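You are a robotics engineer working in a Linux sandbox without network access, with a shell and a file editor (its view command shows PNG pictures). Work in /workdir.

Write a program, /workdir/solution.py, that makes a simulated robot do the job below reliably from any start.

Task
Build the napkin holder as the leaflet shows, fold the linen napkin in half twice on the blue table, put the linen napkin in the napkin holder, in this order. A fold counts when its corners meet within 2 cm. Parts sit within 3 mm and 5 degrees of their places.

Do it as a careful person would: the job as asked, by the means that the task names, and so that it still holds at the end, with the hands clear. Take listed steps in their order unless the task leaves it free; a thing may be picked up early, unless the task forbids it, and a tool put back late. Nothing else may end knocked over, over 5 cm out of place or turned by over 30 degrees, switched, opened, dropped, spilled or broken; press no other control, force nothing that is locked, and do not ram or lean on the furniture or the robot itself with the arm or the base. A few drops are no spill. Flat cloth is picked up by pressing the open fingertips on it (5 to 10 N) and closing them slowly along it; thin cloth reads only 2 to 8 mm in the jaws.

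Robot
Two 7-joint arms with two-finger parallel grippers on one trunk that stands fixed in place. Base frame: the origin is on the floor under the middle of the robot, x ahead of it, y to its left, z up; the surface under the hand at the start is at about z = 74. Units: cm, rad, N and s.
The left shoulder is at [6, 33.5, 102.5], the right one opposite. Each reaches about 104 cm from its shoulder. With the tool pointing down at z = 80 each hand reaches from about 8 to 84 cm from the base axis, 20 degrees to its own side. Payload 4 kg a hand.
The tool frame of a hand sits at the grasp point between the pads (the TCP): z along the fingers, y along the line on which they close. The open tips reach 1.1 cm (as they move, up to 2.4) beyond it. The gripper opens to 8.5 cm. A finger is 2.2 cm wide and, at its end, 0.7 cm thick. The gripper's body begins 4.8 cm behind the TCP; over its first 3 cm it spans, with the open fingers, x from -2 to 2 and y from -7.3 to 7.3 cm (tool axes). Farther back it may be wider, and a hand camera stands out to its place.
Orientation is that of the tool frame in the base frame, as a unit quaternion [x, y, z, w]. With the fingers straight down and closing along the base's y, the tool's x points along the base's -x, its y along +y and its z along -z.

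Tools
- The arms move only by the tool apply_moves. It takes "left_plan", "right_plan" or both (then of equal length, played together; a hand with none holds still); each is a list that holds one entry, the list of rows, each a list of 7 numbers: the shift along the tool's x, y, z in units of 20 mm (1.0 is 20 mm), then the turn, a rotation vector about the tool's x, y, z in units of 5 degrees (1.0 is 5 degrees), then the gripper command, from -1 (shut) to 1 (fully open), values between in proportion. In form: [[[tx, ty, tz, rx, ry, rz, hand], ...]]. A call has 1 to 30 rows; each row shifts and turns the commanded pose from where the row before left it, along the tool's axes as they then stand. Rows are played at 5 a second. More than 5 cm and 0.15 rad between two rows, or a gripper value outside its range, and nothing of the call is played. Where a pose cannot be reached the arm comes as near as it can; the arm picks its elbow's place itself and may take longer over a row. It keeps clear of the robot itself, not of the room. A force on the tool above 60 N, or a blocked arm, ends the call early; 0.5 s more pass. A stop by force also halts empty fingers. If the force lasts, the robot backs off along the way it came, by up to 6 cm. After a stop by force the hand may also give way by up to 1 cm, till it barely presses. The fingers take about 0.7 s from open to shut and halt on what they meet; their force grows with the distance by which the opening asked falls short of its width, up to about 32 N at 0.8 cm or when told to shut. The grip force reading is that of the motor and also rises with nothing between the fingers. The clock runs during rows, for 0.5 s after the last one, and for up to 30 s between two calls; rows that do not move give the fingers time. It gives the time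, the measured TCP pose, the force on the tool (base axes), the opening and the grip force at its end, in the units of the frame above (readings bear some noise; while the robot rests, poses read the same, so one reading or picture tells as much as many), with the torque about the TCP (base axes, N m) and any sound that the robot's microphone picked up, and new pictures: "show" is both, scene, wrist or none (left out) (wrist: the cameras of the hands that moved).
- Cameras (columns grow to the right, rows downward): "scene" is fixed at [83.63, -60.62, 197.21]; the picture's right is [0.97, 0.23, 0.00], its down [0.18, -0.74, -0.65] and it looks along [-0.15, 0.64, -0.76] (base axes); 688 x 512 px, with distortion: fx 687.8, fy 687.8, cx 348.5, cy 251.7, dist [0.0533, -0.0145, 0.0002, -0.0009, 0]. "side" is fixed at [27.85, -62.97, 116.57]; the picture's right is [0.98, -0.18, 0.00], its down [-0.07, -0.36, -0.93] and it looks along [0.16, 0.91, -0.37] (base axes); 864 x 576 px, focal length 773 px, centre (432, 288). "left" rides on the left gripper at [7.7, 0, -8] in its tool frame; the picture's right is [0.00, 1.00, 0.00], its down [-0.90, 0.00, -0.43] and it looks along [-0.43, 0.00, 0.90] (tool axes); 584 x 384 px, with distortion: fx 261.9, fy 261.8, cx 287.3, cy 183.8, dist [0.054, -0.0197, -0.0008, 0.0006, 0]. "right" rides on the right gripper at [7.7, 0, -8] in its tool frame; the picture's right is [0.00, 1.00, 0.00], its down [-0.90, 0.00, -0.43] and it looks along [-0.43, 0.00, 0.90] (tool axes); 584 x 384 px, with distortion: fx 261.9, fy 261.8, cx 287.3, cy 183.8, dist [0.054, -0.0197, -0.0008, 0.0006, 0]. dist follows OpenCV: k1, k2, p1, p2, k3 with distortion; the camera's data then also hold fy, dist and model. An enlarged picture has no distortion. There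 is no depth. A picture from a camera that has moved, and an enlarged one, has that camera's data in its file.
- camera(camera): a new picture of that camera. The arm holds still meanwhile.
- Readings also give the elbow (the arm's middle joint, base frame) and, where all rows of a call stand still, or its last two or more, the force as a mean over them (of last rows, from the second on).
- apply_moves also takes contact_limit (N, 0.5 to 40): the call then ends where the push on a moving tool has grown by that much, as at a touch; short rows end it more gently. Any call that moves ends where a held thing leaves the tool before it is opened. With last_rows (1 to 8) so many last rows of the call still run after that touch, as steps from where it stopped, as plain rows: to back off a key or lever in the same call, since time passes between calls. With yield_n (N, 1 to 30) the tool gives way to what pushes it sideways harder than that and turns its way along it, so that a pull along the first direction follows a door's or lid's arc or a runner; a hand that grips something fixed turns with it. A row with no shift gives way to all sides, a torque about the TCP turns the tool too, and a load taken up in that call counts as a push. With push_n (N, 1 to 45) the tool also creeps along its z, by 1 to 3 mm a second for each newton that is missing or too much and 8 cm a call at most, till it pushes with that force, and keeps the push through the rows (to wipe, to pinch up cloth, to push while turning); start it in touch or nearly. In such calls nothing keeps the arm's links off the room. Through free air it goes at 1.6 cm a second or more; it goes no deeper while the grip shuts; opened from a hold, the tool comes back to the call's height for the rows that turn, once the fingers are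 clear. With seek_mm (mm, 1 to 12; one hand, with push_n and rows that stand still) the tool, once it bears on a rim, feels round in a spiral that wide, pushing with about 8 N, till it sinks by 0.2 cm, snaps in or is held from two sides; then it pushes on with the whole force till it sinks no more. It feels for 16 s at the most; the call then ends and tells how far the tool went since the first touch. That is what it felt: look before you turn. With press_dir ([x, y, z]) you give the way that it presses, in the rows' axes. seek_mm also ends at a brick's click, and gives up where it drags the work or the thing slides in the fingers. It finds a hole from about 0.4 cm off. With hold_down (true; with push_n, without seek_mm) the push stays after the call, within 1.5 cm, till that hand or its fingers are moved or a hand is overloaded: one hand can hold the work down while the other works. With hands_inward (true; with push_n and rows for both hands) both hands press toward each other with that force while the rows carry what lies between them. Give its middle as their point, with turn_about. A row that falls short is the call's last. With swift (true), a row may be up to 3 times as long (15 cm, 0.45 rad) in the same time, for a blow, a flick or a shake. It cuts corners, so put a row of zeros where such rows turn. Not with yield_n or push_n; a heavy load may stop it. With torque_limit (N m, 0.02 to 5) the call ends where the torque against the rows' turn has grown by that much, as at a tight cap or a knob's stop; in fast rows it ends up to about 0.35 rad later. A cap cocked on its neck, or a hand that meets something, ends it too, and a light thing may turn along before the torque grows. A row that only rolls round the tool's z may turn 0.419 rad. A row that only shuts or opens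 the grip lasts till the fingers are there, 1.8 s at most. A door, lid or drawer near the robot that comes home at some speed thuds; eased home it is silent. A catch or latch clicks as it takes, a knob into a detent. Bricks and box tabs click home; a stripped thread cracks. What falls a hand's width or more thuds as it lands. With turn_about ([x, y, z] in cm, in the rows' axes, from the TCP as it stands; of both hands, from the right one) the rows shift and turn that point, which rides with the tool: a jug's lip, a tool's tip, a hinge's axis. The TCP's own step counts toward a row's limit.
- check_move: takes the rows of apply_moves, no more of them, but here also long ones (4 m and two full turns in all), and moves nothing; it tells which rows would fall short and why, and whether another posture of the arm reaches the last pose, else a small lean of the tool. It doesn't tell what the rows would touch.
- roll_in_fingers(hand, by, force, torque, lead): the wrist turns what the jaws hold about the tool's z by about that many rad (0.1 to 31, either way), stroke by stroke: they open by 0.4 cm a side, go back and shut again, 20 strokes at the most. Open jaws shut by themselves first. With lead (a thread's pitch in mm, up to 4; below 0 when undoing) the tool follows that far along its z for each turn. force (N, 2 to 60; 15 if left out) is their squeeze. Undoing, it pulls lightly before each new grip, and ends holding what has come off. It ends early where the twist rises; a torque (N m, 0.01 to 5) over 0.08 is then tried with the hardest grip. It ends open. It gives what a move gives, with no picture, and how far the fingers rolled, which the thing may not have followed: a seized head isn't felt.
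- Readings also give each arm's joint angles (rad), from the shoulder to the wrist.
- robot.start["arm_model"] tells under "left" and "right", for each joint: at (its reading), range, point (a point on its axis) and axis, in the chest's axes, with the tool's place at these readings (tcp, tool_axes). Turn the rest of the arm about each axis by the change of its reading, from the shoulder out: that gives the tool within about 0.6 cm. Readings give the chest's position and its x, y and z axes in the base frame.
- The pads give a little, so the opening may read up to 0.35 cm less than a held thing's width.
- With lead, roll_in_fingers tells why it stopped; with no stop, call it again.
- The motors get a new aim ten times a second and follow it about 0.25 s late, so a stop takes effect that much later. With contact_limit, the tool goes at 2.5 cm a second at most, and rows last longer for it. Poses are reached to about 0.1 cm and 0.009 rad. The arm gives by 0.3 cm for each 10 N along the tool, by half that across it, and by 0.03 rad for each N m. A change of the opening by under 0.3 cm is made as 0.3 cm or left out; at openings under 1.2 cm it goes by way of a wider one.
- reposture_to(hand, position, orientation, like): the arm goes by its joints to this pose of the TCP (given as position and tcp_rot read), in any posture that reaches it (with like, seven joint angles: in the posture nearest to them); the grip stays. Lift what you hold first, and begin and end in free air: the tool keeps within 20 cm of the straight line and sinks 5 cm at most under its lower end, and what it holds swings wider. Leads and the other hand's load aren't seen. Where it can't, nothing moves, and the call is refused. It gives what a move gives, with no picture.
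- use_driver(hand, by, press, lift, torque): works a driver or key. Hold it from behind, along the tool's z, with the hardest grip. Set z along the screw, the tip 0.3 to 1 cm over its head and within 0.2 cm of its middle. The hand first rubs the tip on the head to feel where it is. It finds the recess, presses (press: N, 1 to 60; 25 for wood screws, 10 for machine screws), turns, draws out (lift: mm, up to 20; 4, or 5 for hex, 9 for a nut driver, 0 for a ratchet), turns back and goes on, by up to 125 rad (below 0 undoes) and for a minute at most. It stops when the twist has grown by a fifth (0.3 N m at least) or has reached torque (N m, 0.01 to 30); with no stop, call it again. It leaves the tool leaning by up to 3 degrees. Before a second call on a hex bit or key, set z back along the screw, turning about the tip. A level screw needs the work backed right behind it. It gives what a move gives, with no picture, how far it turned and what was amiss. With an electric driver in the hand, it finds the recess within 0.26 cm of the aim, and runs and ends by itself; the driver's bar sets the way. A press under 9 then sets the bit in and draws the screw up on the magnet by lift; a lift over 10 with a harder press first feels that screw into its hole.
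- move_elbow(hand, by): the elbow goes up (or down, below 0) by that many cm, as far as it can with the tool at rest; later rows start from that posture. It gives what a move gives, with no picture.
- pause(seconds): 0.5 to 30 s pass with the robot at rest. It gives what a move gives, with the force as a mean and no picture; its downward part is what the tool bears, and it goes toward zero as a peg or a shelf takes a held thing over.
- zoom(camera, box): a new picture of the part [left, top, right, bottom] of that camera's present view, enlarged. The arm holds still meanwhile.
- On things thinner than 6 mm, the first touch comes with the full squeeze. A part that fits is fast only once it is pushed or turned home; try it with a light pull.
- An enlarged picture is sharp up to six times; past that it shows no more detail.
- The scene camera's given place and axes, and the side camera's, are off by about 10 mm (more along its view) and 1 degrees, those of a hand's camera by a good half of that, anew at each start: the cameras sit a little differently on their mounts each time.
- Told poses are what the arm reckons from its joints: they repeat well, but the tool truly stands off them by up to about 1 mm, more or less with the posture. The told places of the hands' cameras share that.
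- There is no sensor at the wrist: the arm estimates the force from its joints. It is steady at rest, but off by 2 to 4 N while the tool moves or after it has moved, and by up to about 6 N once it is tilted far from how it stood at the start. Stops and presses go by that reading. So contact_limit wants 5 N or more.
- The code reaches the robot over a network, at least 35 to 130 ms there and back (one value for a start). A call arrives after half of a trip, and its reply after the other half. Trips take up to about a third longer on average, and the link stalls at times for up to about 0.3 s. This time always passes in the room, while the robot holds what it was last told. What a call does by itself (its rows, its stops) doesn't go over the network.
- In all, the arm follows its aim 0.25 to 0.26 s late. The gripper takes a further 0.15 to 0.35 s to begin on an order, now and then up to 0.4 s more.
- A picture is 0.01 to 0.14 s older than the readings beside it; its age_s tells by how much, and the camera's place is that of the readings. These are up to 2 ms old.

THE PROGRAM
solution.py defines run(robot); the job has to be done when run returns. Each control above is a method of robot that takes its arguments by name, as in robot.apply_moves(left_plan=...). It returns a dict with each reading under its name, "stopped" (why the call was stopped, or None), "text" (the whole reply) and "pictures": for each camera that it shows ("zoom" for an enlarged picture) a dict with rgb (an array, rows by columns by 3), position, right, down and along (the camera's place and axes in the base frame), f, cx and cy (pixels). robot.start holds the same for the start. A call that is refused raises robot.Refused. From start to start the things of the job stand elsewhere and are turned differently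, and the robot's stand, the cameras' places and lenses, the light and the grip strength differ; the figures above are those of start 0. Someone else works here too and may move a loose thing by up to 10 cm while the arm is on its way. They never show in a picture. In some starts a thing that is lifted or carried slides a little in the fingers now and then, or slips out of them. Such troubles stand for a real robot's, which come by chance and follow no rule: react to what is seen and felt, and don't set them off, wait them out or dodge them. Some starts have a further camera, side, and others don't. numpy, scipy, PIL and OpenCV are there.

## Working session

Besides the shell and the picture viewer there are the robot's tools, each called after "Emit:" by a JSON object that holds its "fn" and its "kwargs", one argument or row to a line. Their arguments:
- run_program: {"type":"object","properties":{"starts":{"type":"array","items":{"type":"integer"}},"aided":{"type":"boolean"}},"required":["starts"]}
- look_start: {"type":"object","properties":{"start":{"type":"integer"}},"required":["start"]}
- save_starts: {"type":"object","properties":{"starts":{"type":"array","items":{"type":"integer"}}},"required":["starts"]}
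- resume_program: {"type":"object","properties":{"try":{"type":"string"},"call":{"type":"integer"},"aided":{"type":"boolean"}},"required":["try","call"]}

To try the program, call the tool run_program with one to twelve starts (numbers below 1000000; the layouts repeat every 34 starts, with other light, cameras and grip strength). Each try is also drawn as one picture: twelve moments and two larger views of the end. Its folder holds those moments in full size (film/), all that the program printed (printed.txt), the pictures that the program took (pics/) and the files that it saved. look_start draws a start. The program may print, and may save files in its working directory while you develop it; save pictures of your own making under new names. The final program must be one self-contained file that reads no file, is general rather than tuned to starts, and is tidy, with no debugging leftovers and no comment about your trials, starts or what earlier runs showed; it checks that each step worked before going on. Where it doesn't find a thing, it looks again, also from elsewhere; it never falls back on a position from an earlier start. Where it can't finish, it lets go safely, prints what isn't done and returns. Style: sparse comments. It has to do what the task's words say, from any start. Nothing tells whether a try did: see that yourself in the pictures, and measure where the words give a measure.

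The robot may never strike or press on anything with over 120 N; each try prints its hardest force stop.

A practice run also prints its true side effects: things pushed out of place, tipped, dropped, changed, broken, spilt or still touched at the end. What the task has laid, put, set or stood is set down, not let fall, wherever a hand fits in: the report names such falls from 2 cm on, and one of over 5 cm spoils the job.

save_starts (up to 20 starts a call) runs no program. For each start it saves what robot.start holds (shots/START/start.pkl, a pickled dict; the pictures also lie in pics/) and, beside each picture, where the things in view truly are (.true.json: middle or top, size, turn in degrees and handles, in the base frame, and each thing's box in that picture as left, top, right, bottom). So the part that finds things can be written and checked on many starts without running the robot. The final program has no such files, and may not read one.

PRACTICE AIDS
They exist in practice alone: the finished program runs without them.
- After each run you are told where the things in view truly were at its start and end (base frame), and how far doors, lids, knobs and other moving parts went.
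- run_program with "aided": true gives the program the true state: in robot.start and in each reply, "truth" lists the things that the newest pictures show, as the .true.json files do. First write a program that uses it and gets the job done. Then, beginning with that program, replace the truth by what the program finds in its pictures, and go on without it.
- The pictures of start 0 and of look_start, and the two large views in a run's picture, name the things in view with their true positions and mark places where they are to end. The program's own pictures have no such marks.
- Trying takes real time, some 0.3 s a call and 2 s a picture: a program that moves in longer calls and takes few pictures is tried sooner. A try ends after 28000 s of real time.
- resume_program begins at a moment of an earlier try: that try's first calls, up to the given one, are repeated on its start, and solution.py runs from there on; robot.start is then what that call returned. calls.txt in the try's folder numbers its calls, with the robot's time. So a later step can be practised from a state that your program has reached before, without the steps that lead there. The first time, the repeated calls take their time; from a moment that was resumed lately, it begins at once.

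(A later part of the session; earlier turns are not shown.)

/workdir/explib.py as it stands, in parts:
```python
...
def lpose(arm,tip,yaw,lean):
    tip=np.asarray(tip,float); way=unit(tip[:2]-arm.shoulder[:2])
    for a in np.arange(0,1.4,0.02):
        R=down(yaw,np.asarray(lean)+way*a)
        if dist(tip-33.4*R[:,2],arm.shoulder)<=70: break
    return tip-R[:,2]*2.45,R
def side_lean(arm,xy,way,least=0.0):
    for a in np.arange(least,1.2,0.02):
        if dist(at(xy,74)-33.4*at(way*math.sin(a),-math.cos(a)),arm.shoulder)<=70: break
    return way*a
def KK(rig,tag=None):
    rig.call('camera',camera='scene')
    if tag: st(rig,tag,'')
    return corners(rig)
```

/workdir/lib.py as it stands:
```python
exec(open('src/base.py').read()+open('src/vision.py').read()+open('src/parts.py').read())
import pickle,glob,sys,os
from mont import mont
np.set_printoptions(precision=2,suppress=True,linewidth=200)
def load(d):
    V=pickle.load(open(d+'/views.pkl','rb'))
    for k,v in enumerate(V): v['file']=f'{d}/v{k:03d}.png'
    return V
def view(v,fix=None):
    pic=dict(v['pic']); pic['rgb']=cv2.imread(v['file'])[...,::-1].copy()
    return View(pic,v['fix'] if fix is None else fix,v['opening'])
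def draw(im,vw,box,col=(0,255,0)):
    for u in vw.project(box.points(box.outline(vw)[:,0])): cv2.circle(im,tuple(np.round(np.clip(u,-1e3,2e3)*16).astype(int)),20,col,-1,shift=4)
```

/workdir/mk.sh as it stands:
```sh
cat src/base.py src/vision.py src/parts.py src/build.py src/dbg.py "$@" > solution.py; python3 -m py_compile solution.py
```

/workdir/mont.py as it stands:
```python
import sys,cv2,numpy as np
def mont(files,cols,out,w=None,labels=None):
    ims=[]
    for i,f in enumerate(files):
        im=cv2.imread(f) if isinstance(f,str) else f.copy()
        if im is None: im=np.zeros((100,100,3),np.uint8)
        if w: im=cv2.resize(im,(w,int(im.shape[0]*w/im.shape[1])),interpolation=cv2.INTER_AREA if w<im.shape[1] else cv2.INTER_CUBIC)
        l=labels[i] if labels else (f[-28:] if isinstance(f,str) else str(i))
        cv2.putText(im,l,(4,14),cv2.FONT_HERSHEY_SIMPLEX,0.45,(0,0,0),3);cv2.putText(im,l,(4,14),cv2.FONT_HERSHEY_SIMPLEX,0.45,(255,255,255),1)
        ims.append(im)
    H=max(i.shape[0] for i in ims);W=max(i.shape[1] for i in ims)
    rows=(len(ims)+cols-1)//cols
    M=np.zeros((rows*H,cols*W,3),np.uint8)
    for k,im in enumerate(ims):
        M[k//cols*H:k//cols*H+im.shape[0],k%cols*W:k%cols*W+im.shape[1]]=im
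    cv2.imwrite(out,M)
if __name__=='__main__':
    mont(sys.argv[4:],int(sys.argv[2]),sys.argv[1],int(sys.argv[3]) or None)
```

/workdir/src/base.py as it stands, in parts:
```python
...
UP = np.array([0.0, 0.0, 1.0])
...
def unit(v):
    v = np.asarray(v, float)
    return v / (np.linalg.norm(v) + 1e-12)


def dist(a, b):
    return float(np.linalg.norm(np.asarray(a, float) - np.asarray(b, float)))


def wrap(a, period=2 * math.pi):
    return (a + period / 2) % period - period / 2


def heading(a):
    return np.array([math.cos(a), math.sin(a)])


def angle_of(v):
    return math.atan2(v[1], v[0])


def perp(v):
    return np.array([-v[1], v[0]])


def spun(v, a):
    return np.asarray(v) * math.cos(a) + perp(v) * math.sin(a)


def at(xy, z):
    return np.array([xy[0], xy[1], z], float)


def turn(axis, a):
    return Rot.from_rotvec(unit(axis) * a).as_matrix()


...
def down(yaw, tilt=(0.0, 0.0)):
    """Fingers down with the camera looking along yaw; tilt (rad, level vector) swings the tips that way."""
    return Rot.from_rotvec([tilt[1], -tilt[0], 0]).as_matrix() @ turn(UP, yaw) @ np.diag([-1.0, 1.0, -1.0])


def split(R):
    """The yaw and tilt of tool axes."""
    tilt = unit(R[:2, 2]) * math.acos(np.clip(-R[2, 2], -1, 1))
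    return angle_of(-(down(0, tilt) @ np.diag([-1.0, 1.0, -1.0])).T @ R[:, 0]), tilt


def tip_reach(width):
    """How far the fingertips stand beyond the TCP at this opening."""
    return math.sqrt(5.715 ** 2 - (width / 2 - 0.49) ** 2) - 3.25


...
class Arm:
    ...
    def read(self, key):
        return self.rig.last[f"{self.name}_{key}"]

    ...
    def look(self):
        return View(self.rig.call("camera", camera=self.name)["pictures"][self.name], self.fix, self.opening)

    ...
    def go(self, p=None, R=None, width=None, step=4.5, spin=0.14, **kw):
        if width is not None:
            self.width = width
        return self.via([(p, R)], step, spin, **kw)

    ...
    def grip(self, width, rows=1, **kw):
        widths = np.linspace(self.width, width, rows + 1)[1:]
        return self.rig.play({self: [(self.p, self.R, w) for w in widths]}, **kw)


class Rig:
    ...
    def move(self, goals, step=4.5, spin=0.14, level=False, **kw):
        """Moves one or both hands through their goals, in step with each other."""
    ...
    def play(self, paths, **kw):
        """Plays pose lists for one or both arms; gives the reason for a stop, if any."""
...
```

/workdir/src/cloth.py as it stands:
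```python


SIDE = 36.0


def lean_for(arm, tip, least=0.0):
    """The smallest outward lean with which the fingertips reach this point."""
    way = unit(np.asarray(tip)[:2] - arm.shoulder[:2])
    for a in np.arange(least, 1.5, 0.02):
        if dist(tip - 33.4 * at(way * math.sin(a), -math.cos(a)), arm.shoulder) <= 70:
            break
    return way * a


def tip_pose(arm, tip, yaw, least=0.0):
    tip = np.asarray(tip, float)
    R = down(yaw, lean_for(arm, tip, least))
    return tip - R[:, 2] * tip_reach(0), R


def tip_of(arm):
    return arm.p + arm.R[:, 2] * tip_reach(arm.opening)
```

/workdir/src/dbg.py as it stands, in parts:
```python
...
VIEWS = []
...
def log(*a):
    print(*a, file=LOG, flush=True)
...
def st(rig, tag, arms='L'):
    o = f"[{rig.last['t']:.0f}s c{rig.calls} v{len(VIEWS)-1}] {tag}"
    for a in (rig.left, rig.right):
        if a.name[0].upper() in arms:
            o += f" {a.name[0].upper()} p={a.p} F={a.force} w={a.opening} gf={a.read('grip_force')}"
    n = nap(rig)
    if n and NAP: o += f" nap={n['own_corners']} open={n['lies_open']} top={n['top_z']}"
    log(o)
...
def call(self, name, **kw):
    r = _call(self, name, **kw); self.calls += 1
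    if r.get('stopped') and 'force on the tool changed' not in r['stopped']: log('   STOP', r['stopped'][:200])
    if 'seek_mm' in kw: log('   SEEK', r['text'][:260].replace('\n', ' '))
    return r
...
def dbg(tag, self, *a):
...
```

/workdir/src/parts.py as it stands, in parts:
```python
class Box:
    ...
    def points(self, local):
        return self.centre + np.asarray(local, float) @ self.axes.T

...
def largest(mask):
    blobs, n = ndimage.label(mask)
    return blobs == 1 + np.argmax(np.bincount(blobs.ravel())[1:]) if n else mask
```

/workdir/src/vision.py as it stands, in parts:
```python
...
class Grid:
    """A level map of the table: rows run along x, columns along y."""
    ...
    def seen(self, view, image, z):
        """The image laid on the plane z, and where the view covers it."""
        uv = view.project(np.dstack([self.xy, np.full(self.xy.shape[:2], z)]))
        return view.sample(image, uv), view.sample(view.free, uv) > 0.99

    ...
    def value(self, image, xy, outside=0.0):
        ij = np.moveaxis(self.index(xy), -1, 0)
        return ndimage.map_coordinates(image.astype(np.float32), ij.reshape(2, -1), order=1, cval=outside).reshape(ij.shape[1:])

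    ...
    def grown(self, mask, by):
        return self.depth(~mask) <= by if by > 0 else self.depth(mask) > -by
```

```bash
cd /workdir; cat runs/030_start0/log.txt | cut -c1-150; python3 - <<'E'
import cv2,glob
from mont import mont
mont([cv2.imread(f)[140:290,190:390] for f in sorted(glob.glob('runs/030_start0/v0*.png'))],5,'v/a.jpg',300)
E
```

```text
5 0 0 8 0.8 before [35.7 43.1 35.1 42.1 71.  42.4 70.8 42.5]
  pinch left [53.15 41.73] lean 0.00 F 1.2 4.7 9.4 7.8 z 0.22 0.19 0.52 w=1.01 gf=29.6 t=448.3
   w 1.01 30.1 moved [ 2.6  2.2 -1.9 -1.8]
5 0.25 0 8 0.8 before [36.4 43.8 35.6 42.7 70.5 43.  70.3 43.1]
  pinch left [53.45 42.35] lean 0.00 F 1.2 2.3 9.1 10.3 z 0.21 0.17 0.52 w=0.32 gf=32.1 t=461.6
   w 0.32 31.6 moved [ 2.8  2.  -1.3 -1.3]
5 -0.25 0 8 0.8 before [37.2 44.5 35.9 43.1 70.7 43.2 70.6 43.1]
  pinch left [53.33 42.68] lean 0.00 F 1.0 3.1 8.9 9.0 z 0.19 0.16 0.53 w=1.07 gf=31.8 t=474.6
   w 1.07 31.8 moved [ 1.9  1.8 -1.5 -1.4]
5 0.55 0 8 0.8 before [37.1 44.6 35.9 43.1 70.3 43.5 70.3 43.4]
  pinch left [53.94 42.84] lean 0.00 F 3.0 3.2 11.3 11.1 z 0.21 0.18 0.51 w=0.67 gf=3.5 t=491.6
   w 0.67 3.9 moved [ 2.3  2.  -1.7 -1.3]
5 -0.55 0 8 0.8 before [37.7 45.  36.3 43.5 70.3 43.8 70.7 43.3]
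  pinch left [53.18 43.11] lean 0.00 F 1.5 2.5 10.3 9.6 z 0.21 0.18 0.52 w=1.07 gf=31.7 t=505.8
   w 1.07 32.0 moved [ 2.   1.8 -1.3 -1.2]
4 0 0 8 0.8 before [37.7 45.  36.3 43.5 69.7 44.5 70.2 43.9]
  pinch left [53.47 43.43] lean 0.00 F 1.5 3.3 10.0 10.0 z 0.20 0.16 0.37 w=1.05 gf=29.0 t=518.6
   w 1.05 28.8 moved [ 1.5  1.3 -0.3 -0.1]
6.2 0 0 8 0.8 before [37.9 45.2 36.5 43.7 69.4 44.9 70.1 44.2]
  pinch left [53.48 43.7 ] lean 0.00 F 1.2 3.8 8.2 9.0 z 0.24 0.21 0.80 w=0.97 gf=31.8 t=532.0
   w 0.97 32.0 moved [ 3.2  2.8 -2.1 -1.9]
7.5 0 0 8 0.8 before [38.  45.4 36.5 43.9 68.8 45.6 69.7 44.8]
  pinch left [53.26 44.13] lean 0.00 F 3.1 4.4 10.3 10.3 z 0.22 0.13 1.14 w=0.27 gf=9.7 t=550.4
   w 0.27 10.0 moved [ 4.9  4.3 -3.5 -2.2]
5 0 0.3 8 1.2 before [39.6 46.6 38.1 45.4 66.8 47.2 68.8 45.9]
  pinch left [53.35 45.08] lean 0.00 F 2.0 3.4 9.1 9.2 z 0.20 0.16 0.51 w=0.21 gf=12.0 t=568.2
   w 0.21 11.5 moved [2.7 2.4 0.6 0.5]
5 0.55 0.3 8 1.2 before [41.5 48.2 39.9 47.1 67.4 47.2 69.3 45.9]
  pinch left [55.03 45.88] lean 0.00 F 1.7 3.1 8.9 11.0 z 0.17 0.13 0.46 w=0.13 gf=31.7 t=580.4
   w 0.13 31.7 moved [3.2 2.2 0.2 0.2]
5 0 -0.3 8 1.2 before [43.5 49.7 41.3 48.6 67.7 47.2 69.6 45.8]
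  pinch left [55.4  46.63] lean 0.00 F 3.0 3.3 9.6 11.1 z 0.11 0.05 0.43 w=0.0 gf=23.5 t=593.6
   w 0.0 22.8 moved [-0.1 -0.1 -1.4 -0.5]
5 0.55 -0.3 8 1.2 before [43.2 49.8 41.2 48.6 67.9 47.8 70.5 45.5]
  pinch left [56.13 46.68] lean 0.00 F 0.2 1.1 7.8 8.0 z 0.16 0.07 0.44 w=0.13 gf=5.5 t=610.4
   w 0.13 6.3 moved [ 0.  -0.1 -2.1 -1.8]
5 0 0 5 0.8 before [43.1 49.8 41.1 48.6 67.7 48.1 70.3 45.9]
  pinch left [55.48 47.3 ] lean 0.00 F 1.8 3.1 6.5 7.2 z 0.14 0.12 0.44 w=0.0 gf=25.6 t=623.0
   w 0.0 25.9 moved [-0.1  0.  -2.5 -2.2]
5 0 0 8 0.3 before [43.  49.8 41.1 48.6 67.1 48.5 69.8 46.3]
  pinch left [55.23 48.  ] lean 0.00 F -0.1 2.1 6.9 8.0 z 0.13 0.09 0.32 w=0.0 gf=24.8 t=636.0
   w 0.0 24.3 moved [0. 0. 0. 0.]
[641s c155 v13] end nap=[[67.1, 48.4, 74.1], [43.0, 49.8, 74.1], [41.1, 48.6, 74.6], [69.8, 46.3, 74.1]] open=0.46 top=77.9
```

View /workdir/v/a.jpg

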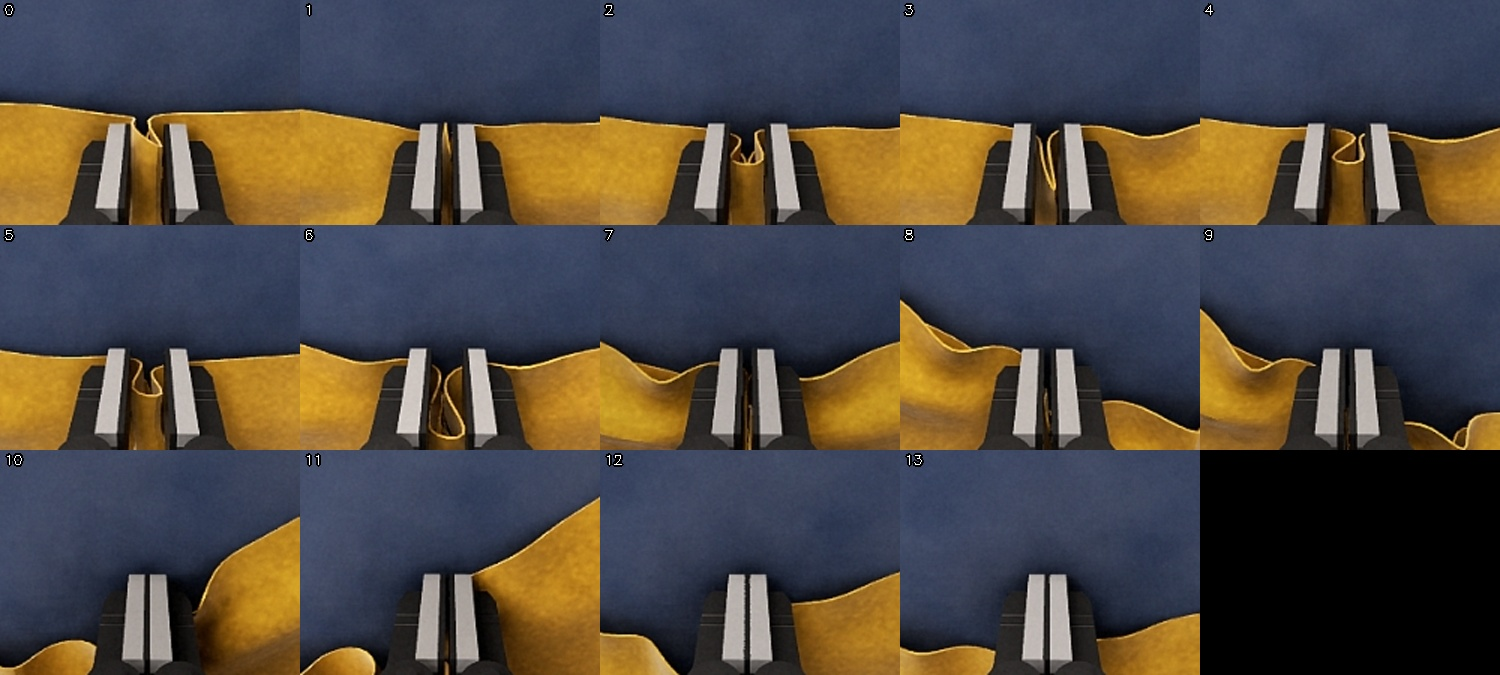

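```bash
cd /workdir && cat >> explib.py <<'E'
def spread(k): return max(dist(a,b) for a in k for b in k)
def pinch2(rig, spots, width, F=8, rows=3, high=84):
    P={}
    for arm,(xy,yaw,tilt) in spots.items():
        R=down(yaw,tilt); edge=R[:,0]*np.clip(-R[2,0]*8,-1,1)
        P[arm]=(at(xy-edge[:2],74+1.1*abs(R[2,0])+(width/2+0.5)*abs(R[2,1]))-R[:,2]*tip_reach(width),R); arm.width=width
    rig.move({a:[(at(a.p,max(a.p[2],high)),None),(at(p,high),R),(p+UP*2,R)] for a,(p,R) in P.items()})
    rig.move({a:[(p+UP*0.5,R)] for a,(p,R) in P.items()}); f0=[a.force[2] for a in P]
    rig.move({a:[(p+UP*0.1,R)] for a,(p,R) in P.items()})
    rig.play({a:[(a.p,a.R,width)]*5 for a in P},push_n=F); f1=[a.force[2] for a in P]; z1=[a.p-p for a,(p,R) in P.items()]
    rig.play({a:[(a.p,a.R,w) for w in list(np.linspace(width,0,rows+1)[1:])+[0,0]] for a in P},push_n=F)
    log('  pinch2',f0,f1,[a.force[2] for a in P],z1,[a.p-p for a,(p,R) in P.items()],'w',[a.opening for a in P],[a.read('grip_force') for a in P],rig.last['t'])
E
cat > exp.py <<'E'
def run(robot):
    rig = Rig(robot); L = rig.left; Rt = rig.right
    near=34.5; y0=27; L.width=Rt.width=2
    K=lambda t=None: KK(rig,t)
    def run_(ws,step): rig.move({L:[w[0] for w in ws],Rt:[w[1] for w in ws]},step=step)
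    k=K()
    A,B=(k[1,:2]+k[2,:2])/2,(k[0,:2]+k[3,:2])/2; n=unit(B-A); u=perp(n); M=(A+B)/2
    L.go((48,60,100),down(-H))
    pinch2(rig,{Rt:(M-u*16.0,angle_of(n)-H,side_lean(Rt,M-u*16,u,0.3)),L:(M-u*1.2,angle_of(n)-H,(0,0))},8.5,8,6,86)
    K('pinched'); L.look(); Rt.look(); log('calls',rig.calls)
    if min(L.opening,Rt.opening)<0.05: return
    Ln=dist(tip_of(L),tip_of(Rt))+0.1; log(Ln); r=tip_of(Rt)[:2]; a0=angle_of(u)
    def hold(c,a,h,back,sr=0.3,sl=0.0):
        u=heading(a); d=-perp(u)
        return lpose(L,at(np.array(c)+u*Ln,74+h),a-2*H,-d*back-u*sl), lpose(Rt,at(c,74+h),a-2*H,-d*back+u*sr)
    run_([hold(r,a0,8,0),hold(r,a0,19,0)],2); K('lifted'); L.look(); st(rig,'','LR')
    y1=28
    run_([hold((near-4,y1),H,19,0),hold((near-3,y1),H,8,0),hold((near+8,y1),H,5,0.2),hold((near+20,y1),H,1.5,0.4)],2); K('laid'); L.look(); Rt.look(); log('calls',rig.calls)
    d=np.array([1.0,0,0])
    rig.play({a:[(a.p+d*s,a.R,w) for s,w in ((0,0.8),(0,1.6),(0.2,2.2),(0.5,2.6),(0.8,2.6))] for a in (L,Rt)}); K('opened'); L.look(); Rt.look()
    rig.move({a:[(a.p+d*3+UP*1.5,None),(a.p+d*5+UP*4,None),(a.p+d*5+UP*12,None)] for a in (L,Rt)},step=1.2); k=K('up'); L.look(); Rt.look(); log('spread',spread(k),'calls',rig.calls)
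E
sh mk.sh src/cloth.py explib.py exp.py
```

```text
(no output)
```

Emit:
{"fn": "resume_program", "kwargs": {
  "try": "028_start0",
  "call": 244,
  "aided": true
}}

```text
start 0: the program ran to its end; ended at 470 s after 26 calls; force stops 0; side effects: none; picture: runs/031_start0/film.png
truly, at the start (base frame, cm): napkin holder middle [56.6, 6.3, 74.9], turned -6.0 degrees; corner post middle [38.2, 51.1, 76.4], turned 84.0 degrees; corner post middle [47.1, 35.6, 76.4], turned -125.0 degrees; corner post middle [53.5, 60.1, 76.4], turned 125.0 degrees; corner post middle [42.2, 47.5, 76.4], turned -111.0 degrees; side slat middle [56.8, 28.4, 75.8], turned -163.0 degrees; side slat middle [47.7, 41.4, 75.8], turned 179.0 degrees; side slat middle [65.4, 47.4, 75.8], turned -89.0 degrees; linen napkin middle [57.0, 71.2, 76.2], its own corners [[57.9, 68.5, 74.6], [64.5, 63.5, 74.9], [65.4, 71.6, 77.6], [42.3, 77.5, 74.2]], 24% lying open; blue table top [68.5, 49.0, 74.0], turned 180.0 degrees; napkin holder top [56.6, 6.3, 75.8], turned -6.0 degrees
truly, at the end (base frame, cm): napkin holder middle [56.6, 6.3, 74.9], turned -6.0 degrees; corner post middle [43.2, -4.6, 77.0], turned 84.0 degrees; corner post middle [70.1, 17.1, 77.0], turned 174.0 degrees; corner post middle [67.5, -7.2, 77.0], turned 84.0 degrees; corner post middle [45.8, 19.7, 77.0], turned -96.0 degrees; side slat middle [68.7, 4.9, 76.7], turned -96.0 degrees; side slat middle [58.0, 18.4, 76.7], turned 174.0 degrees; side slat middle [44.5, 7.5, 76.7], turned -96.0 degrees; linen napkin middle [48.3, 32.9, 74.9], its own corners [[40.8, 40.9, 74.2], [40.8, 41.9, 74.3], [36.6, 34.6, 74.7], [36.5, 34.9, 74.2]], 26% lying open; blue table top [68.5, 49.0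, 74.0], turned 180.0 degrees; napkin holder top [56.6, 6.3, 75.8], turned -6.0 degrees; leaflet middle [85.2, 46.1, 87.3], turned -91.0 degrees
```

```bash
cd /workdir; cat runs/031_start0/log.txt | cut -c1-330; python3 mont.py v/a.jpg 3 480 runs/031_start0/v0*.png
```

```text
  pinch2 [np.float64(-2.5), np.float64(3.4)] [np.float64(7.3), np.float64(7.2)] [np.float64(9.1), np.float64(9.0)] [array([0.1 , 0.22, 0.13]), array([ 0.03, -0.03,  0.23])] [array([0.15, 0.28, 1.41]), array([ 0.05, -0.11,  1.57])] w [0.32, 1.07] [31.8, 31.9] 452.0
[452s c8 v-1] pinched nap=[[67.3, 42.2, 74.1], [39.4, 42.7, 74.5], [38.6, 41.8, 74.3], [67.2, 42.5, 74.1]] open=0.4 top=77.1
calls 10
13.124790294251278
[455s c12 v1] lifted nap=[[52.5, 41.3, 78.2], [51.9, 43.3, 79.4], [54.3, 35.9, 74.5], [55.4, 35.8, 74.5]] open=0.08 top=95.4
[455s c13 v2]  L p=[53.32 41.17 94.98] F=[ 1.6 -3.6  0.5] w=1.05 gf=32.1 R p=[53.08 27.22 94.33] F=[-0.6  4.4 -0.6] w=0.27 gf=31.8 nap=[[52.8, 41.6, 78.2], [52.0, 43.2, 79.3], [53.6, 36.0, 74.5], [54.8, 35.8, 74.4]] open=0.08 top=95.3
[463s c16 v2] laid nap=[[40.8, 40.9, 74.1], [40.7, 41.7, 74.3], [36.6, 34.6, 74.6], [36.6, 34.9, 74.2]] open=0.22 top=78.6
calls 18
[467s c20 v4] opened nap=[[40.8, 40.9, 74.2], [40.8, 41.9, 74.3], [36.6, 34.6, 74.7], [36.5, 34.9, 74.2]] open=0.25 top=77.2
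[469s c24 v6] up nap=[[40.8, 40.9, 74.2], [40.8, 41.9, 74.3], [36.6, 34.6, 74.7], [36.5, 34.9, 74.2]] open=0.26 top=77.2
spread 8.431488599292532 calls 26
```

View /workdir/v/a.jpg

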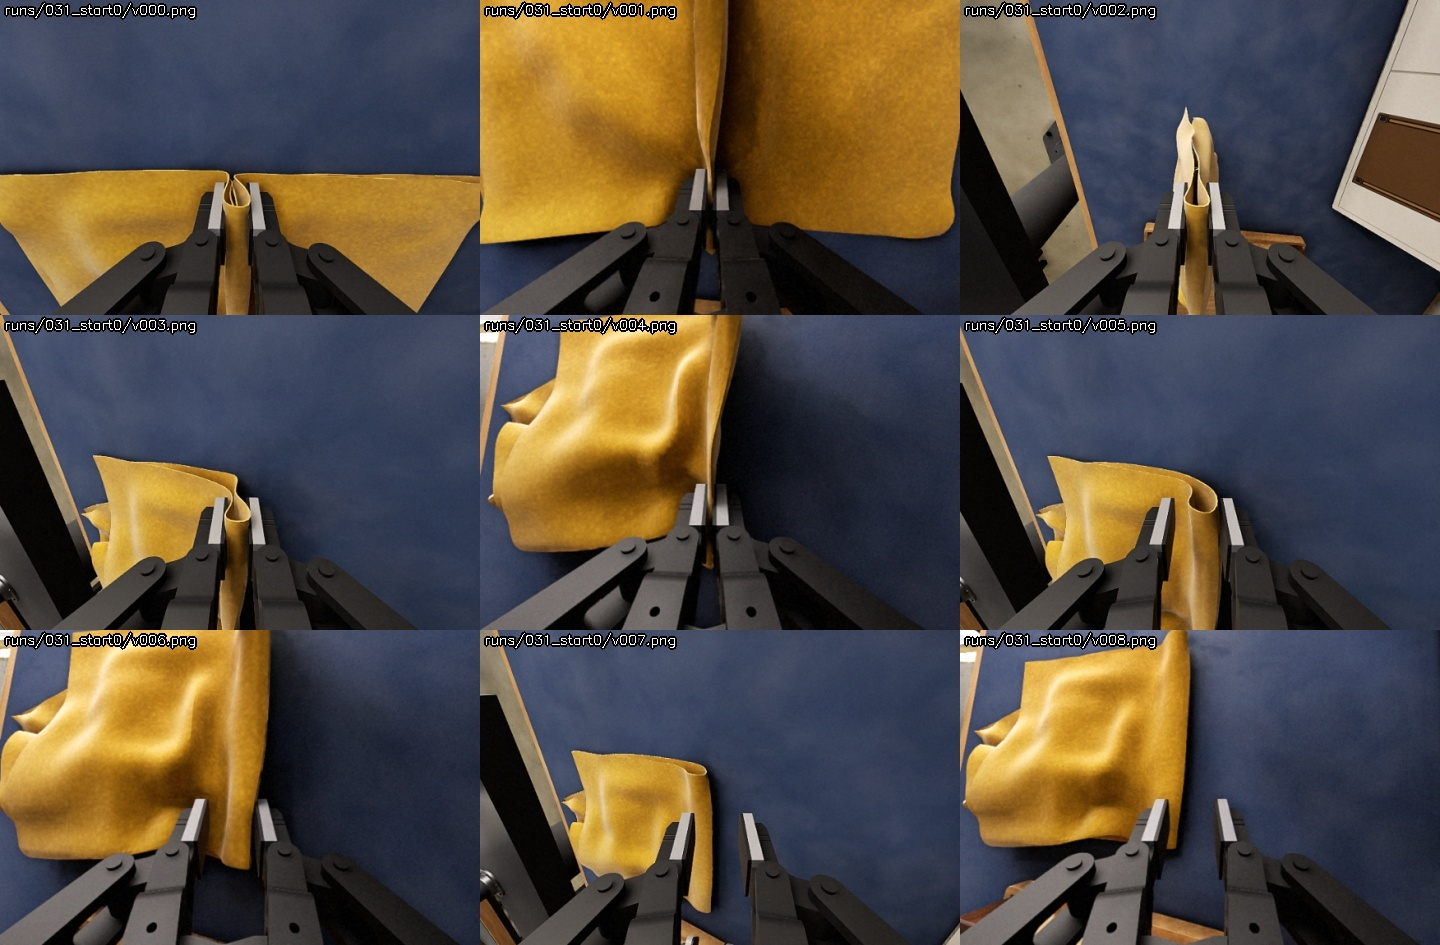

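```bash
cd /workdir && cat > src/cloth.py <<'E'


SIDE = 35.6


def lean_for(arm, tip, least=0.0):
    """The smallest outward lean with which the fingertips reach this point."""
    way = unit(np.asarray(tip)[:2] - arm.shoulder[:2])
    for a in np.arange(least, 1.5, 0.02):
        if dist(tip - 33.4 * at(way * math.sin(a), -math.cos(a)), arm.shoulder) <= 70:
            break
    return way * a


def tip_pose(arm, tip, yaw, least=0.0):
    tip = np.asarray(tip, float)
    R = down(yaw, lean_for(arm, tip, least))
    return tip - R[:, 2] * tip_reach(0), R


def tip_of(arm):
    return arm.p + arm.R[:, 2] * tip_reach(arm.opening)


def yellow(view):
    return np.clip((view.warm - np.interp(view.light, (480, 700), (0.3, 0.03))) / 0.05, -1, 1).astype(np.float32)


class Outline:
    """The napkin's outline on a level plane, anticlockwise in steps of STEP."""
    STEP = 0.2

    def __init__(self, grid, mask, known):
        contours, _ = cv2.findContours(mask.astype(np.uint8), cv2.RETR_EXTERNAL, cv2.CHAIN_APPROX_NONE)
        line = max(contours, key=cv2.contourArea)[:, 0, ::-1] * grid.cell + grid.lo
        line = ndimage.gaussian_filter1d(line, 1.0, axis=0, mode="wrap")
        self.area = cv2.contourArea(line.astype(np.float32), True)
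        line = np.vstack([line, line[:1]])[::1 if self.area > 0 else -1]
        run = np.r_[0, np.cumsum(np.linalg.norm(np.diff(line, axis=0), axis=1))]
        self.points = np.stack([np.interp(np.arange(0, run[-1], self.STEP), run, c) for c in line.T], 1)
        self.area, self.grid, self.mask = abs(self.area), grid, mask
        self.seen = grid.value(grid.grown(~known, 0.45), self.points, 1) < 0.5

    def farthest(self, way):
        return self.points[np.argmax(self.points @ way)]

    def hem(self, through, way, half=3.0):
        """Where the outline crosses the line through a point, going this way."""
        d = self.points - through
        along = (d @ way)[(np.abs(d @ perp(way)) < half) & (d @ way > 0)]
        return through + way * np.median(along[along > along.max() - 2.5])

    def frame(self, way):
        """The middle, the axis nearest to this way and the two extents of the enclosing rectangle."""
        centre, _, degrees = cv2.minAreaRect(self.points.astype(np.float32))
        axis = spun(way, wrap(math.radians(degrees) - angle_of(way), math.pi / 2))
        return np.array(centre), axis, np.ptp(self.points @ axis), np.ptp(self.points @ perp(axis))
E
cat >> explib.py <<'E'
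def table_outline(views, near, ymin, xmax=73):
    G=Grid((near-1,ymin-1),(xmax+1,104),0.15)
    Ls=[G.seen(v,yellow(v),74.15) for v in views]
    lo=np.min([np.where(ok,m,1) for m,ok in Ls],0); known=(sum(ok for _,ok in Ls)>0)&(G.xy[...,0]>near+0.2)&(G.xy[...,1]>ymin)&(G.xy[...,0]<xmax)
    return Outline(G,largest(G.grown(G.grown((lo>0)&known,-0.3),0.3)),known)
def overhead(arm,c,yaw,h=38,ahead=0.38):
    R=down(yaw); cam=at(c-heading(yaw)*0,74+h)
    ray=np.array([0,-ahead,1.0])@np.array([[0,1,0],[-0.903,0,-0.43],[-0.43,0,0.903]]); ray=R@ray
    cam=at(c,74)+ray*h/ray[2]
    return cam-R@[7.7,0,-8],R
E
python3 - <<'E'
exec(open('lib.py').read()+open('src/cloth.py').read())
V=load('runs/028_start0'); print(len(V), V[-1]['fix'])
import json
for s in range(34):
    L=[t for f in glob.glob(f'shots/{s}/pics/*.true.json') for t in json.load(open(f))['things'] if t['name']=='leaflet']
    if L: print(s,L[0])
E
grep -h "cal " runs/015_start0/log.txt; python3 - <<'E'
import pickle
V=pickle.load(open('/workdir/runs/015_start0/views.pkl','rb'))
print([ (v['arm'],list(v['fix'].round(4))) for v in V[-1:]], [list(v['fix']) for v in V if v['arm']=='right'][-1])
E
```

```text
9 [0. 0. 0. 0. 0. 0.]
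12 {'name': 'leaflet', 'centre': [81.8, 40.8, 87.3], 'size': [42.0, 19.3, 26.5], 'yaw': -95.0, 'tilt': 0, 'foot_top_z': [74.0, 100.5], 'box': [515, 85, 739, 287]}
16 {'name': 'leaflet', 'centre': [80.0, 52.1, 87.3], 'size': [42.0, 19.3, 26.5], 'yaw': -91.0, 'tilt': 0, 'foot_top_z': [74.0, 100.5], 'box': [412, 40, 632, 255]}
27 {'name': 'leaflet', 'centre': [77.4, 44.6, 87.3], 'size': [42.0, 19.3, 26.5], 'yaw': -87.0, 'tilt': 0, 'foot_top_z': [74.0, 100.5], 'box': [348, 54, 602, 224]}
30 {'name': 'leaflet', 'centre': [82.8, 42.4, 87.3], 'size': [42.0, 19.3, 26.5], 'yaw': -91.0, 'tilt': 0, 'foot_top_z': [74.0, 100.5], 'box': [513, 282, 656, 479]}
[41s c28 v13] cal 0.93 [ 0.06 -0.15 -0.11  0.03  0.57  0.05] err [-0.04 -0.1   0.  ] -0 tilt 0/0.0
[('left', [np.float64(0.0558), np.float64(-0.1525), np.float64(-0.1119), np.float64(0.0028), np.float64(-0.0055), np.float64(-0.0047)])] [np.float64(0.0), np.float64(0.0), np.float64(0.0), np.float64(0.0), np.float64(0.0), np.float64(0.0)]
```

```bash
cd /workdir && cat > exp.py <<'E'
def run(robot):
    rig = Rig(robot); L = rig.left; Rt = rig.right
    L.fix=np.array([0.056,-0.153,-0.112,0.0028,-0.0055,-0.0047])
    near=34.5; y0=27; L.width=Rt.width=2
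    K=lambda t=None: KK(rig,t)
    def run_(ws,step): rig.move({L:[w[0] for w in ws],Rt:[w[1] for w in ws]},step=step)
    def see():
        L.width=8.5
        rig.move({L:[(at(L.p,max(L.p[2],86)),None),overhead(L,np.array([53,35.]),-H,34)],Rt:[(at(Rt.p,max(Rt.p[2],86)),None),((44,6,92),down(-H,(0,0.3)))]})
        return table_outline([L.look()],near,22.5)
    trials=[(0.4,0,3),(-0.4,0,3),(0.8,0,3),(0.4,0,3),(0,0.3,3),(0,0,1),(0.8,0,3),(0.4,0,3),(-0.4,0,3),(0.4,0.25,3),(0.4,0,1),(0.6,0,3)]
    for t,(lean,ob,rows) in enumerate(trials):
        o=see(); M,n,length,width=o.frame(np.array([1.0,0])); u=perp(n)
        if t and t%3==0:
            A,B=o.farthest(-n-u),o.farthest(n-u)
            log('restore',A,B,length,width)
            pinch2(rig,{Rt:(A+n*1.3+u*2.4,-2*H,(0,0)),L:(B-n*0.8+u*2.4,-2*H,(0.0,0))},4.4,8,3,86)
            Ln=dist(tip_of(L),tip_of(Rt)); r=tip_of(Rt)[:2]
            def hold(c,l,h,back,sr=0.15,sl=-0.15):
                u=heading(0); d=-perp(u)
                return lpose(L,at(np.array(c)+u*l,74+h),-2*H,-d*back-u*sl), lpose(Rt,at(c,74+h),-2*H,-d*back+u*sr)
            x0=near+2.5; y1=28; l=33.2
            run_([hold(r+[0,3],Ln,8,0),hold((x0,y1+16),l,21,0.2),hold((x0,y1+24),l,21,0.3),hold((x0,y1+22),l,17,0.3),hold((x0,y1+15),l,13,0.3),hold((x0,y1+7),l,6,0.3),hold((x0,y1),l,1.6,0.3)],2.5)
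            d=np.array([0,-1.0,0])
            rig.play({a:[(a.p+d*s,a.R,w) for s,w in ((0,0.8),(0.2,1.4),(0.5,1.8),(0.8,2),(1.0,2))] for a in (L,Rt)})
            rig.move({a:[(a.p+d*2+UP*1.5,None),(a.p+d*3+UP*12,None)] for a in (L,Rt)},step=1.5); K('relaid')
            o=see(); M,n,length,width=o.frame(np.array([1.0,0])); u=perp(n)
        c=M+n*(0,-8.8,8.8)[t%3]; hl,hr=o.hem(c,u,2),o.hem(c,-u,2)
        log('TRIAL',t,lean,ob,rows,'size %.1f %.1f'%(length,width),hl,hr,len(VIEWS))
        pinch2(rig,{Rt:(hr+u*1.2,angle_of(n)-H,side_lean(Rt,hr,u,0.3)),L:(hl-u*(2.0 if lean<0 else 1.1),angle_of(n)-H+ob,-u*lean)},5,8,rows,86)
        for fix in ('re','tilt','roll'):
            if L.opening<0.8: break
            p,R=L.p,L.R; tip=tip_of(L)
            L.go(p+UP*0.2,R,width=1.7); R2={'re':R,'tilt':turn(R[:,0],0.4)@R,'roll':turn(R[:,2],0.5)@R}[fix]
            L.go(tip+UP*(0.5 if fix=='tilt' else 0.1)-R2[:,2]*2.45,R2); L.grip(0); L.grip(0); w=L.opening; L.go(p,R); log('   ',fix,w,L.opening)
        rig.move({a:[(a.p+UP*3,None)] for a in (L,Rt)},step=1.5); L.look(); log('   lifted',L.opening,Rt.opening,L.read('grip_force'))
        rig.move({a:[(a.p-UP*2.6,None)] for a in (L,Rt)},step=1.5)
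        rig.play({a:[(a.p,a.R,3)]*3 for a in (L,Rt)})
    st(rig,'end','')
E
sh mk.sh src/cloth.py explib.py exp.py
```

```text
(no output)
```

Emit:
{"fn": "resume_program", "kwargs": {
  "try": "028_start0",
  "call": 244,
  "aided": true
}}

```text
start 0: the program crashed; ended at 481 s after 24 calls; force stops 0; side effects: none; picture: runs/032_start0/film.png
truly, at the start (base frame, cm): napkin holder middle [56.6, 6.3, 74.9], turned -6.0 degrees; corner post middle [38.2, 51.1, 76.4], turned 84.0 degrees; corner post middle [47.1, 35.6, 76.4], turned -125.0 degrees; corner post middle [53.5, 60.1, 76.4], turned 125.0 degrees; corner post middle [42.2, 47.5, 76.4], turned -111.0 degrees; side slat middle [56.8, 28.4, 75.8], turned -163.0 degrees; side slat middle [47.7, 41.4, 75.8], turned 179.0 degrees; side slat middle [65.4, 47.4, 75.8], turned -89.0 degrees; linen napkin middle [57.0, 71.2, 76.2], its own corners [[57.9, 68.5, 74.6], [64.5, 63.5, 74.9], [65.4, 71.6, 77.6], [42.3, 77.5, 74.2]], 24% lying open; blue table top [68.5, 49.0, 74.0], turned 180.0 degrees; napkin holder top [56.6, 6.3, 75.8], turned -6.0 degrees
truly, at the end (base frame, cm): napkin holder middle [56.6, 6.3, 74.9], turned -6.0 degrees; corner post middle [43.2, -4.6, 77.0], turned 84.0 degrees; corner post middle [70.1, 17.1, 77.0], turned 174.0 degrees; corner post middle [67.5, -7.2, 77.0], turned 84.0 degrees; corner post middle [45.8, 19.7, 77.0], turned -96.0 degrees; side slat middle [68.7, 4.9, 76.7], turned -96.0 degrees; side slat middle [58.0, 18.4, 76.7], turned 174.0 degrees; side slat middle [44.5, 7.5, 76.7], turned -96.0 degrees; linen napkin middle [53.3, 34.4, 74.4], its own corners [[68.3, 44.0, 74.1], [39.3, 42.6, 74.6], [38.3, 42.2, 74.8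], [70.1, 42.7, 74.1]], 45% lying open; blue table top [68.5, 49.0, 74.0], turned 180.0 degrees; napkin holder top [56.6, 6.3, 75.8], turned -6.0 degrees; leaflet middle [85.2, 46.1, 87.3], turned -91.0 degrees
Traceback (most recent call last):
  File "solution.py", line 1019, in run
    c=M+n*(0,-8.8,8.8)[t%3]; hl,hr=o.hem(c,u,2),o.hem(c,-u,2)
                                   ~~~~~^^^^^^^
  File "solution.py", line 906, in hem
    return through + way * np.median(along[along > along.max() - 2.5])
                                                   ~~~~~~~~~^^
ValueError: zero-size array to reduction operation maximum which has no identity
```

```bash
cd /workdir; cat runs/032_start0/log.txt | sed 's/pinch2.*\] w /w /' | cut -c1-170; python3 mont.py v/a.jpg 6 260 runs/032_start0/v0*.png
```

```text
TRIAL 0 0.4 0 3 size 36.4 18.4 [53.35 42.95] [53.03 24.79] 1
  w [0.61, 0.4] [5.9, 9.7] 453.1
   lifted 0.36 0.23 7.6
TRIAL 1 -0.4 0 3 size 33.8 18.4 [44.74 42.95] [45.04 24.94] 3
  w [0.27, 0.4] [31.6, 32.0] 471.6
   lifted 0.23 0.23 31.6
```

View /workdir/v/a.jpg

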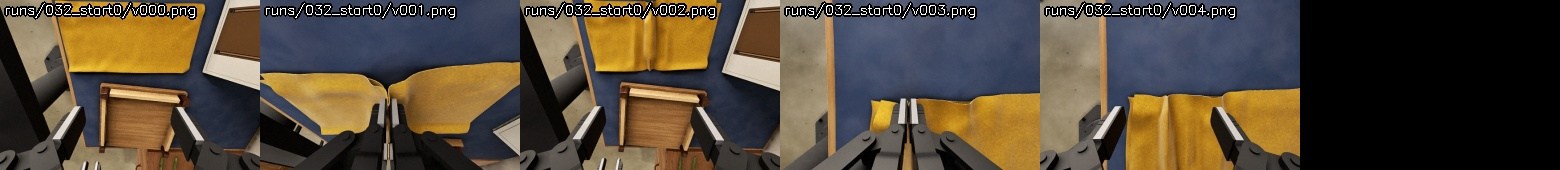

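```bash
cd /workdir && tail -4 runs/032_start0/calls.txt; python3 - <<'E'
import pickle
V=pickle.load(open('/workdir/runs/032_start0/views.pkl','rb'))
for v in V: print(v['p'],v['opening'])
s=open('src/dbg.py').read()
s=s.replace("if r.get('stopped') and 'force on the tool changed' not in r['stopped']:","if 'short' in r['text'] or 'reach' in r['text']: log('   TEXT', ' | '.join(l for l in r['text'].split('\\n') if 'short' in l or 'reach' in l)[:300])\n    if r.get('stopped') and ('force on the tool changed' not in r['stopped'] or 'contact_limit' not in kw):")
open('src/dbg.py','w').write(s)
E
sed -i 's/ahead=0.38/ahead=0.2/' explib.py; sed -i 's/((44,6,92),down(-H,(0,0.3)))/((38,-4,92),down(-H,(0,0.2)))/; s/-H,34)/-H,38)/; s/trials=\[(0.4,0,3),(-0.4,0,3),(0.8,0,3),/trials=[(0.3,0,3),(0.8,0,3),(-0.4,0,3),/' exp.py; sh mk.sh src/cloth.py explib.py exp.py
```

```text
265 474.4 s apply_moves
266 476.2 s apply_moves
267 480.6 s apply_moves
268 480.7 s camera
[53.   30.12 99.96] 8.53
[53.29 41.78 79.43] 0.36
[ 52.94  30.08 100.13] 8.53
[44.64 41.57 79.52] 0.23
[44.68 41.5  82.7 ] 8.48
```

Emit:
{"fn": "resume_program", "kwargs": {
  "try": "028_start0",
  "call": 244,
  "aided": true
}}

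```text
start 0: the program ran to its end; ended at 944 s after 268 calls; force stops 0; side effects: linen napkin is still touched; picture: runs/033_start0/film.png
truly, at the start (base frame, cm): napkin holder middle [56.6, 6.3, 74.9], turned -6.0 degrees; corner post middle [38.2, 51.1, 76.4], turned 84.0 degrees; corner post middle [47.1, 35.6, 76.4], turned -125.0 degrees; corner post middle [53.5, 60.1, 76.4], turned 125.0 degrees; corner post middle [42.2, 47.5, 76.4], turned -111.0 degrees; side slat middle [56.8, 28.4, 75.8], turned -163.0 degrees; side slat middle [47.7, 41.4, 75.8], turned 179.0 degrees; side slat middle [65.4, 47.4, 75.8], turned -89.0 degrees; linen napkin middle [57.0, 71.2, 76.2], its own corners [[57.9, 68.5, 74.6], [64.5, 63.5, 74.9], [65.4, 71.6, 77.6], [42.3, 77.5, 74.2]], 24% lying open; blue table top [68.5, 49.0, 74.0], turned 180.0 degrees; napkin holder top [56.6, 6.3, 75.8], turned -6.0 degrees
truly, at the end (base frame, cm): napkin holder middle [56.6, 6.3, 74.9], turned -6.0 degrees; corner post middle [43.2, -4.6, 77.0], turned 84.0 degrees; corner post middle [70.1, 17.1, 77.0], turned 174.0 degrees; corner post middle [67.5, -7.2, 77.0], turned 84.0 degrees; corner post middle [45.8, 19.7, 77.0], turned -96.0 degrees; side slat middle [68.7, 4.9, 76.7], turned -96.0 degrees; side slat middle [58.0, 18.4, 76.7], turned 174.0 degrees; side slat middle [44.5, 7.5, 76.7], turned -96.0 degrees; linen napkin middle [53.7, 33.9, 74.5], its own corners [[66.9, 42.5, 74.3], [38.9, 41.9, 74.8], [37.7, 41.4, 74.8], [67.2, 40.6, 74.1]], 40% lying open; blue table top [68.5, 49.0, 74.0], turned 180.0 degrees; napkin holder top [56.6, 6.3, 75.8], turned -6.0 degrees; leaflet middle [85.2, 46.1, 87.3], turned -91.0 degrees
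```

```bash
cd /workdir; cat runs/033_start0/log.txt | sed 's/pinch2.*\] w /w /' | cut -c1-270; python3 mont.py v/a.jpg 6 260 runs/033_start0/v0*.png
```

```text
TRIAL 0 0.3 0 3 size 36.4 18.6 [53.3  42.97] [53.05 24.65] 1
  w [0.71, 1.05] [7.0, 30.5] 453.9
    re 1.07 1.07
    tilt 1.11 1.11
    roll 1.01 0.97
   lifted 0.97 0.23 32.1
TRIAL 1 0.8 0 3 size 32.3 18.7 [44.39 42.35] [44.76 24.06] 3
  w [0.32, 0.27] [8.9, 31.8] 498.9
   lifted 0.27 0.27 32.0
TRIAL 2 -0.4 0 3 size 31.9 18.6 [62.24 42.78] [62.44 24.65] 5
  w [0.27, 1.05] [31.9, 30.3] 518.9
    re 1.05 1.05
    tilt 1.07 1.07
    roll 0.23 0.23
   lifted 0.23 0.23 31.8
restore [39.02 24.57] [67.96 25.37] 31.862483028413543 18.759122987767842
  w [0.61, 0.36] [23.7, 31.7] 558.9
[573s c75 v6] relaid nap=[[71.2, 40.6, 74.1], [36.9, 41.3, 75.0], [35.9, 41.0, 74.5], [69.4, 39.3, 74.1]] open=0.48 top=76.3
TRIAL 3 0.4 0 3 size 37.1 17.1 [53.64 41.18] [53.34 24.24] 8
  w [0.27, 0.97] [26.4, 31.4] 588.7
    re 1.05 1.05
    tilt 0.36 0.36
   lifted 0.32 0.27 3.8
TRIAL 4 0 0.3 3 size 33.5 18.4 [45.21 42.1 ] [44.83 24.5 ] 10
  w [0.23, 0.27] [31.7, 32.1] 624.5
   lifted 0.27 0.23 32.1
TRIAL 5 0 0 1 size 32.1 18.5 [63.47 41.9 ] [63.07 24.42] 12
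  w [0.36, 1.07] [7.1, 31.5] 645.8
    re 1.07 1.07
    tilt 1.07 1.07
    roll 0.32 0.32
   lifted 0.32 0.27 10.2
restore [38.81 25.35] [68.54 25.05] 30.93165703419033 18.412218283835287
  w [0.32, 0.44] [32.1, 9.4] 695.1
[710s c145 v13] relaid nap=[[70.8, 41.0, 74.3], [36.2, 41.2, 75.0], [35.3, 41.1, 74.6], [69.2, 39.9, 74.1]] open=0.49 top=75.7
TRIAL 6 0.8 0 3 size 36.7 17.1 [53.18 41.45] [53.18 24.35] 15
  w [0.27, 0.44] [31.2, 9.4] 730.4
   lifted 0.36 0.27 6.2
TRIAL 7 0.4 0 3 size 33.8 18.7 [44.36 41.61] [44.85 24.16] 17
  w [0.27, 1.07] [31.4, 30.1] 750.9
    re 1.07 1.07
    tilt 1.07 1.07
    roll 1.07 1.07
   lifted 1.07 0.27 28.9
TRIAL 8 -0.4 0 3 size 33.0 18.9 [62.21 42.23] [62.72 24.05] 19
  w [0.57, 0.27] [4.2, 31.7] 794.6
   lifted 0.27 0.17 32.7
restore [37.79 24.9 ] [68.83 25.49] 31.63920363312119 18.675161894582644
  w [0.67, 0.44] [4.6, 5.7] 820.2
[833s c205 v20] relaid nap=[[70.9, 41.2, 74.2], [36.0, 41.1, 74.8], [35.3, 41.0, 74.4], [69.3, 40.0, 74.1]] open=0.45 top=76.8
TRIAL 9 0.4 0.25 3 size 36.5 17.0 [53.39 41.6 ] [53.03 25.28] 22
  w [0.76, 0.76] [11.4, 5.5] 852.2
   lifted 0.23 0.23 31.2
TRIAL 10 0.4 0 1 size 32.8 17.3 [44.68 41.75] [44.38 25.1 ] 24
  w [0.44, 1.07] [32.3, 31.3] 872.6
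    re 1.11 1.11
    tilt 1.05 1.05
    roll 1.01 0.48
   lifted 0.27 0.27 32.0
TRIAL 11 0.6 0 3 size 31.7 17.4 [62.7  41.68] [62.6  24.38] 26
  w [1.01, 1.11] [29.7, 31.3] 915.2
    re 1.11 1.11
    tilt 0.88 0.88
    roll 0.84 0.84
   lifted 0.8 1.01 30.7
[944s c268 v26] end nap=[[66.9, 42.5, 74.3], [38.9, 41.9, 74.8], [37.7, 41.4, 74.8], [67.2, 40.6, 74.1]] open=0.4 top=76.9
```

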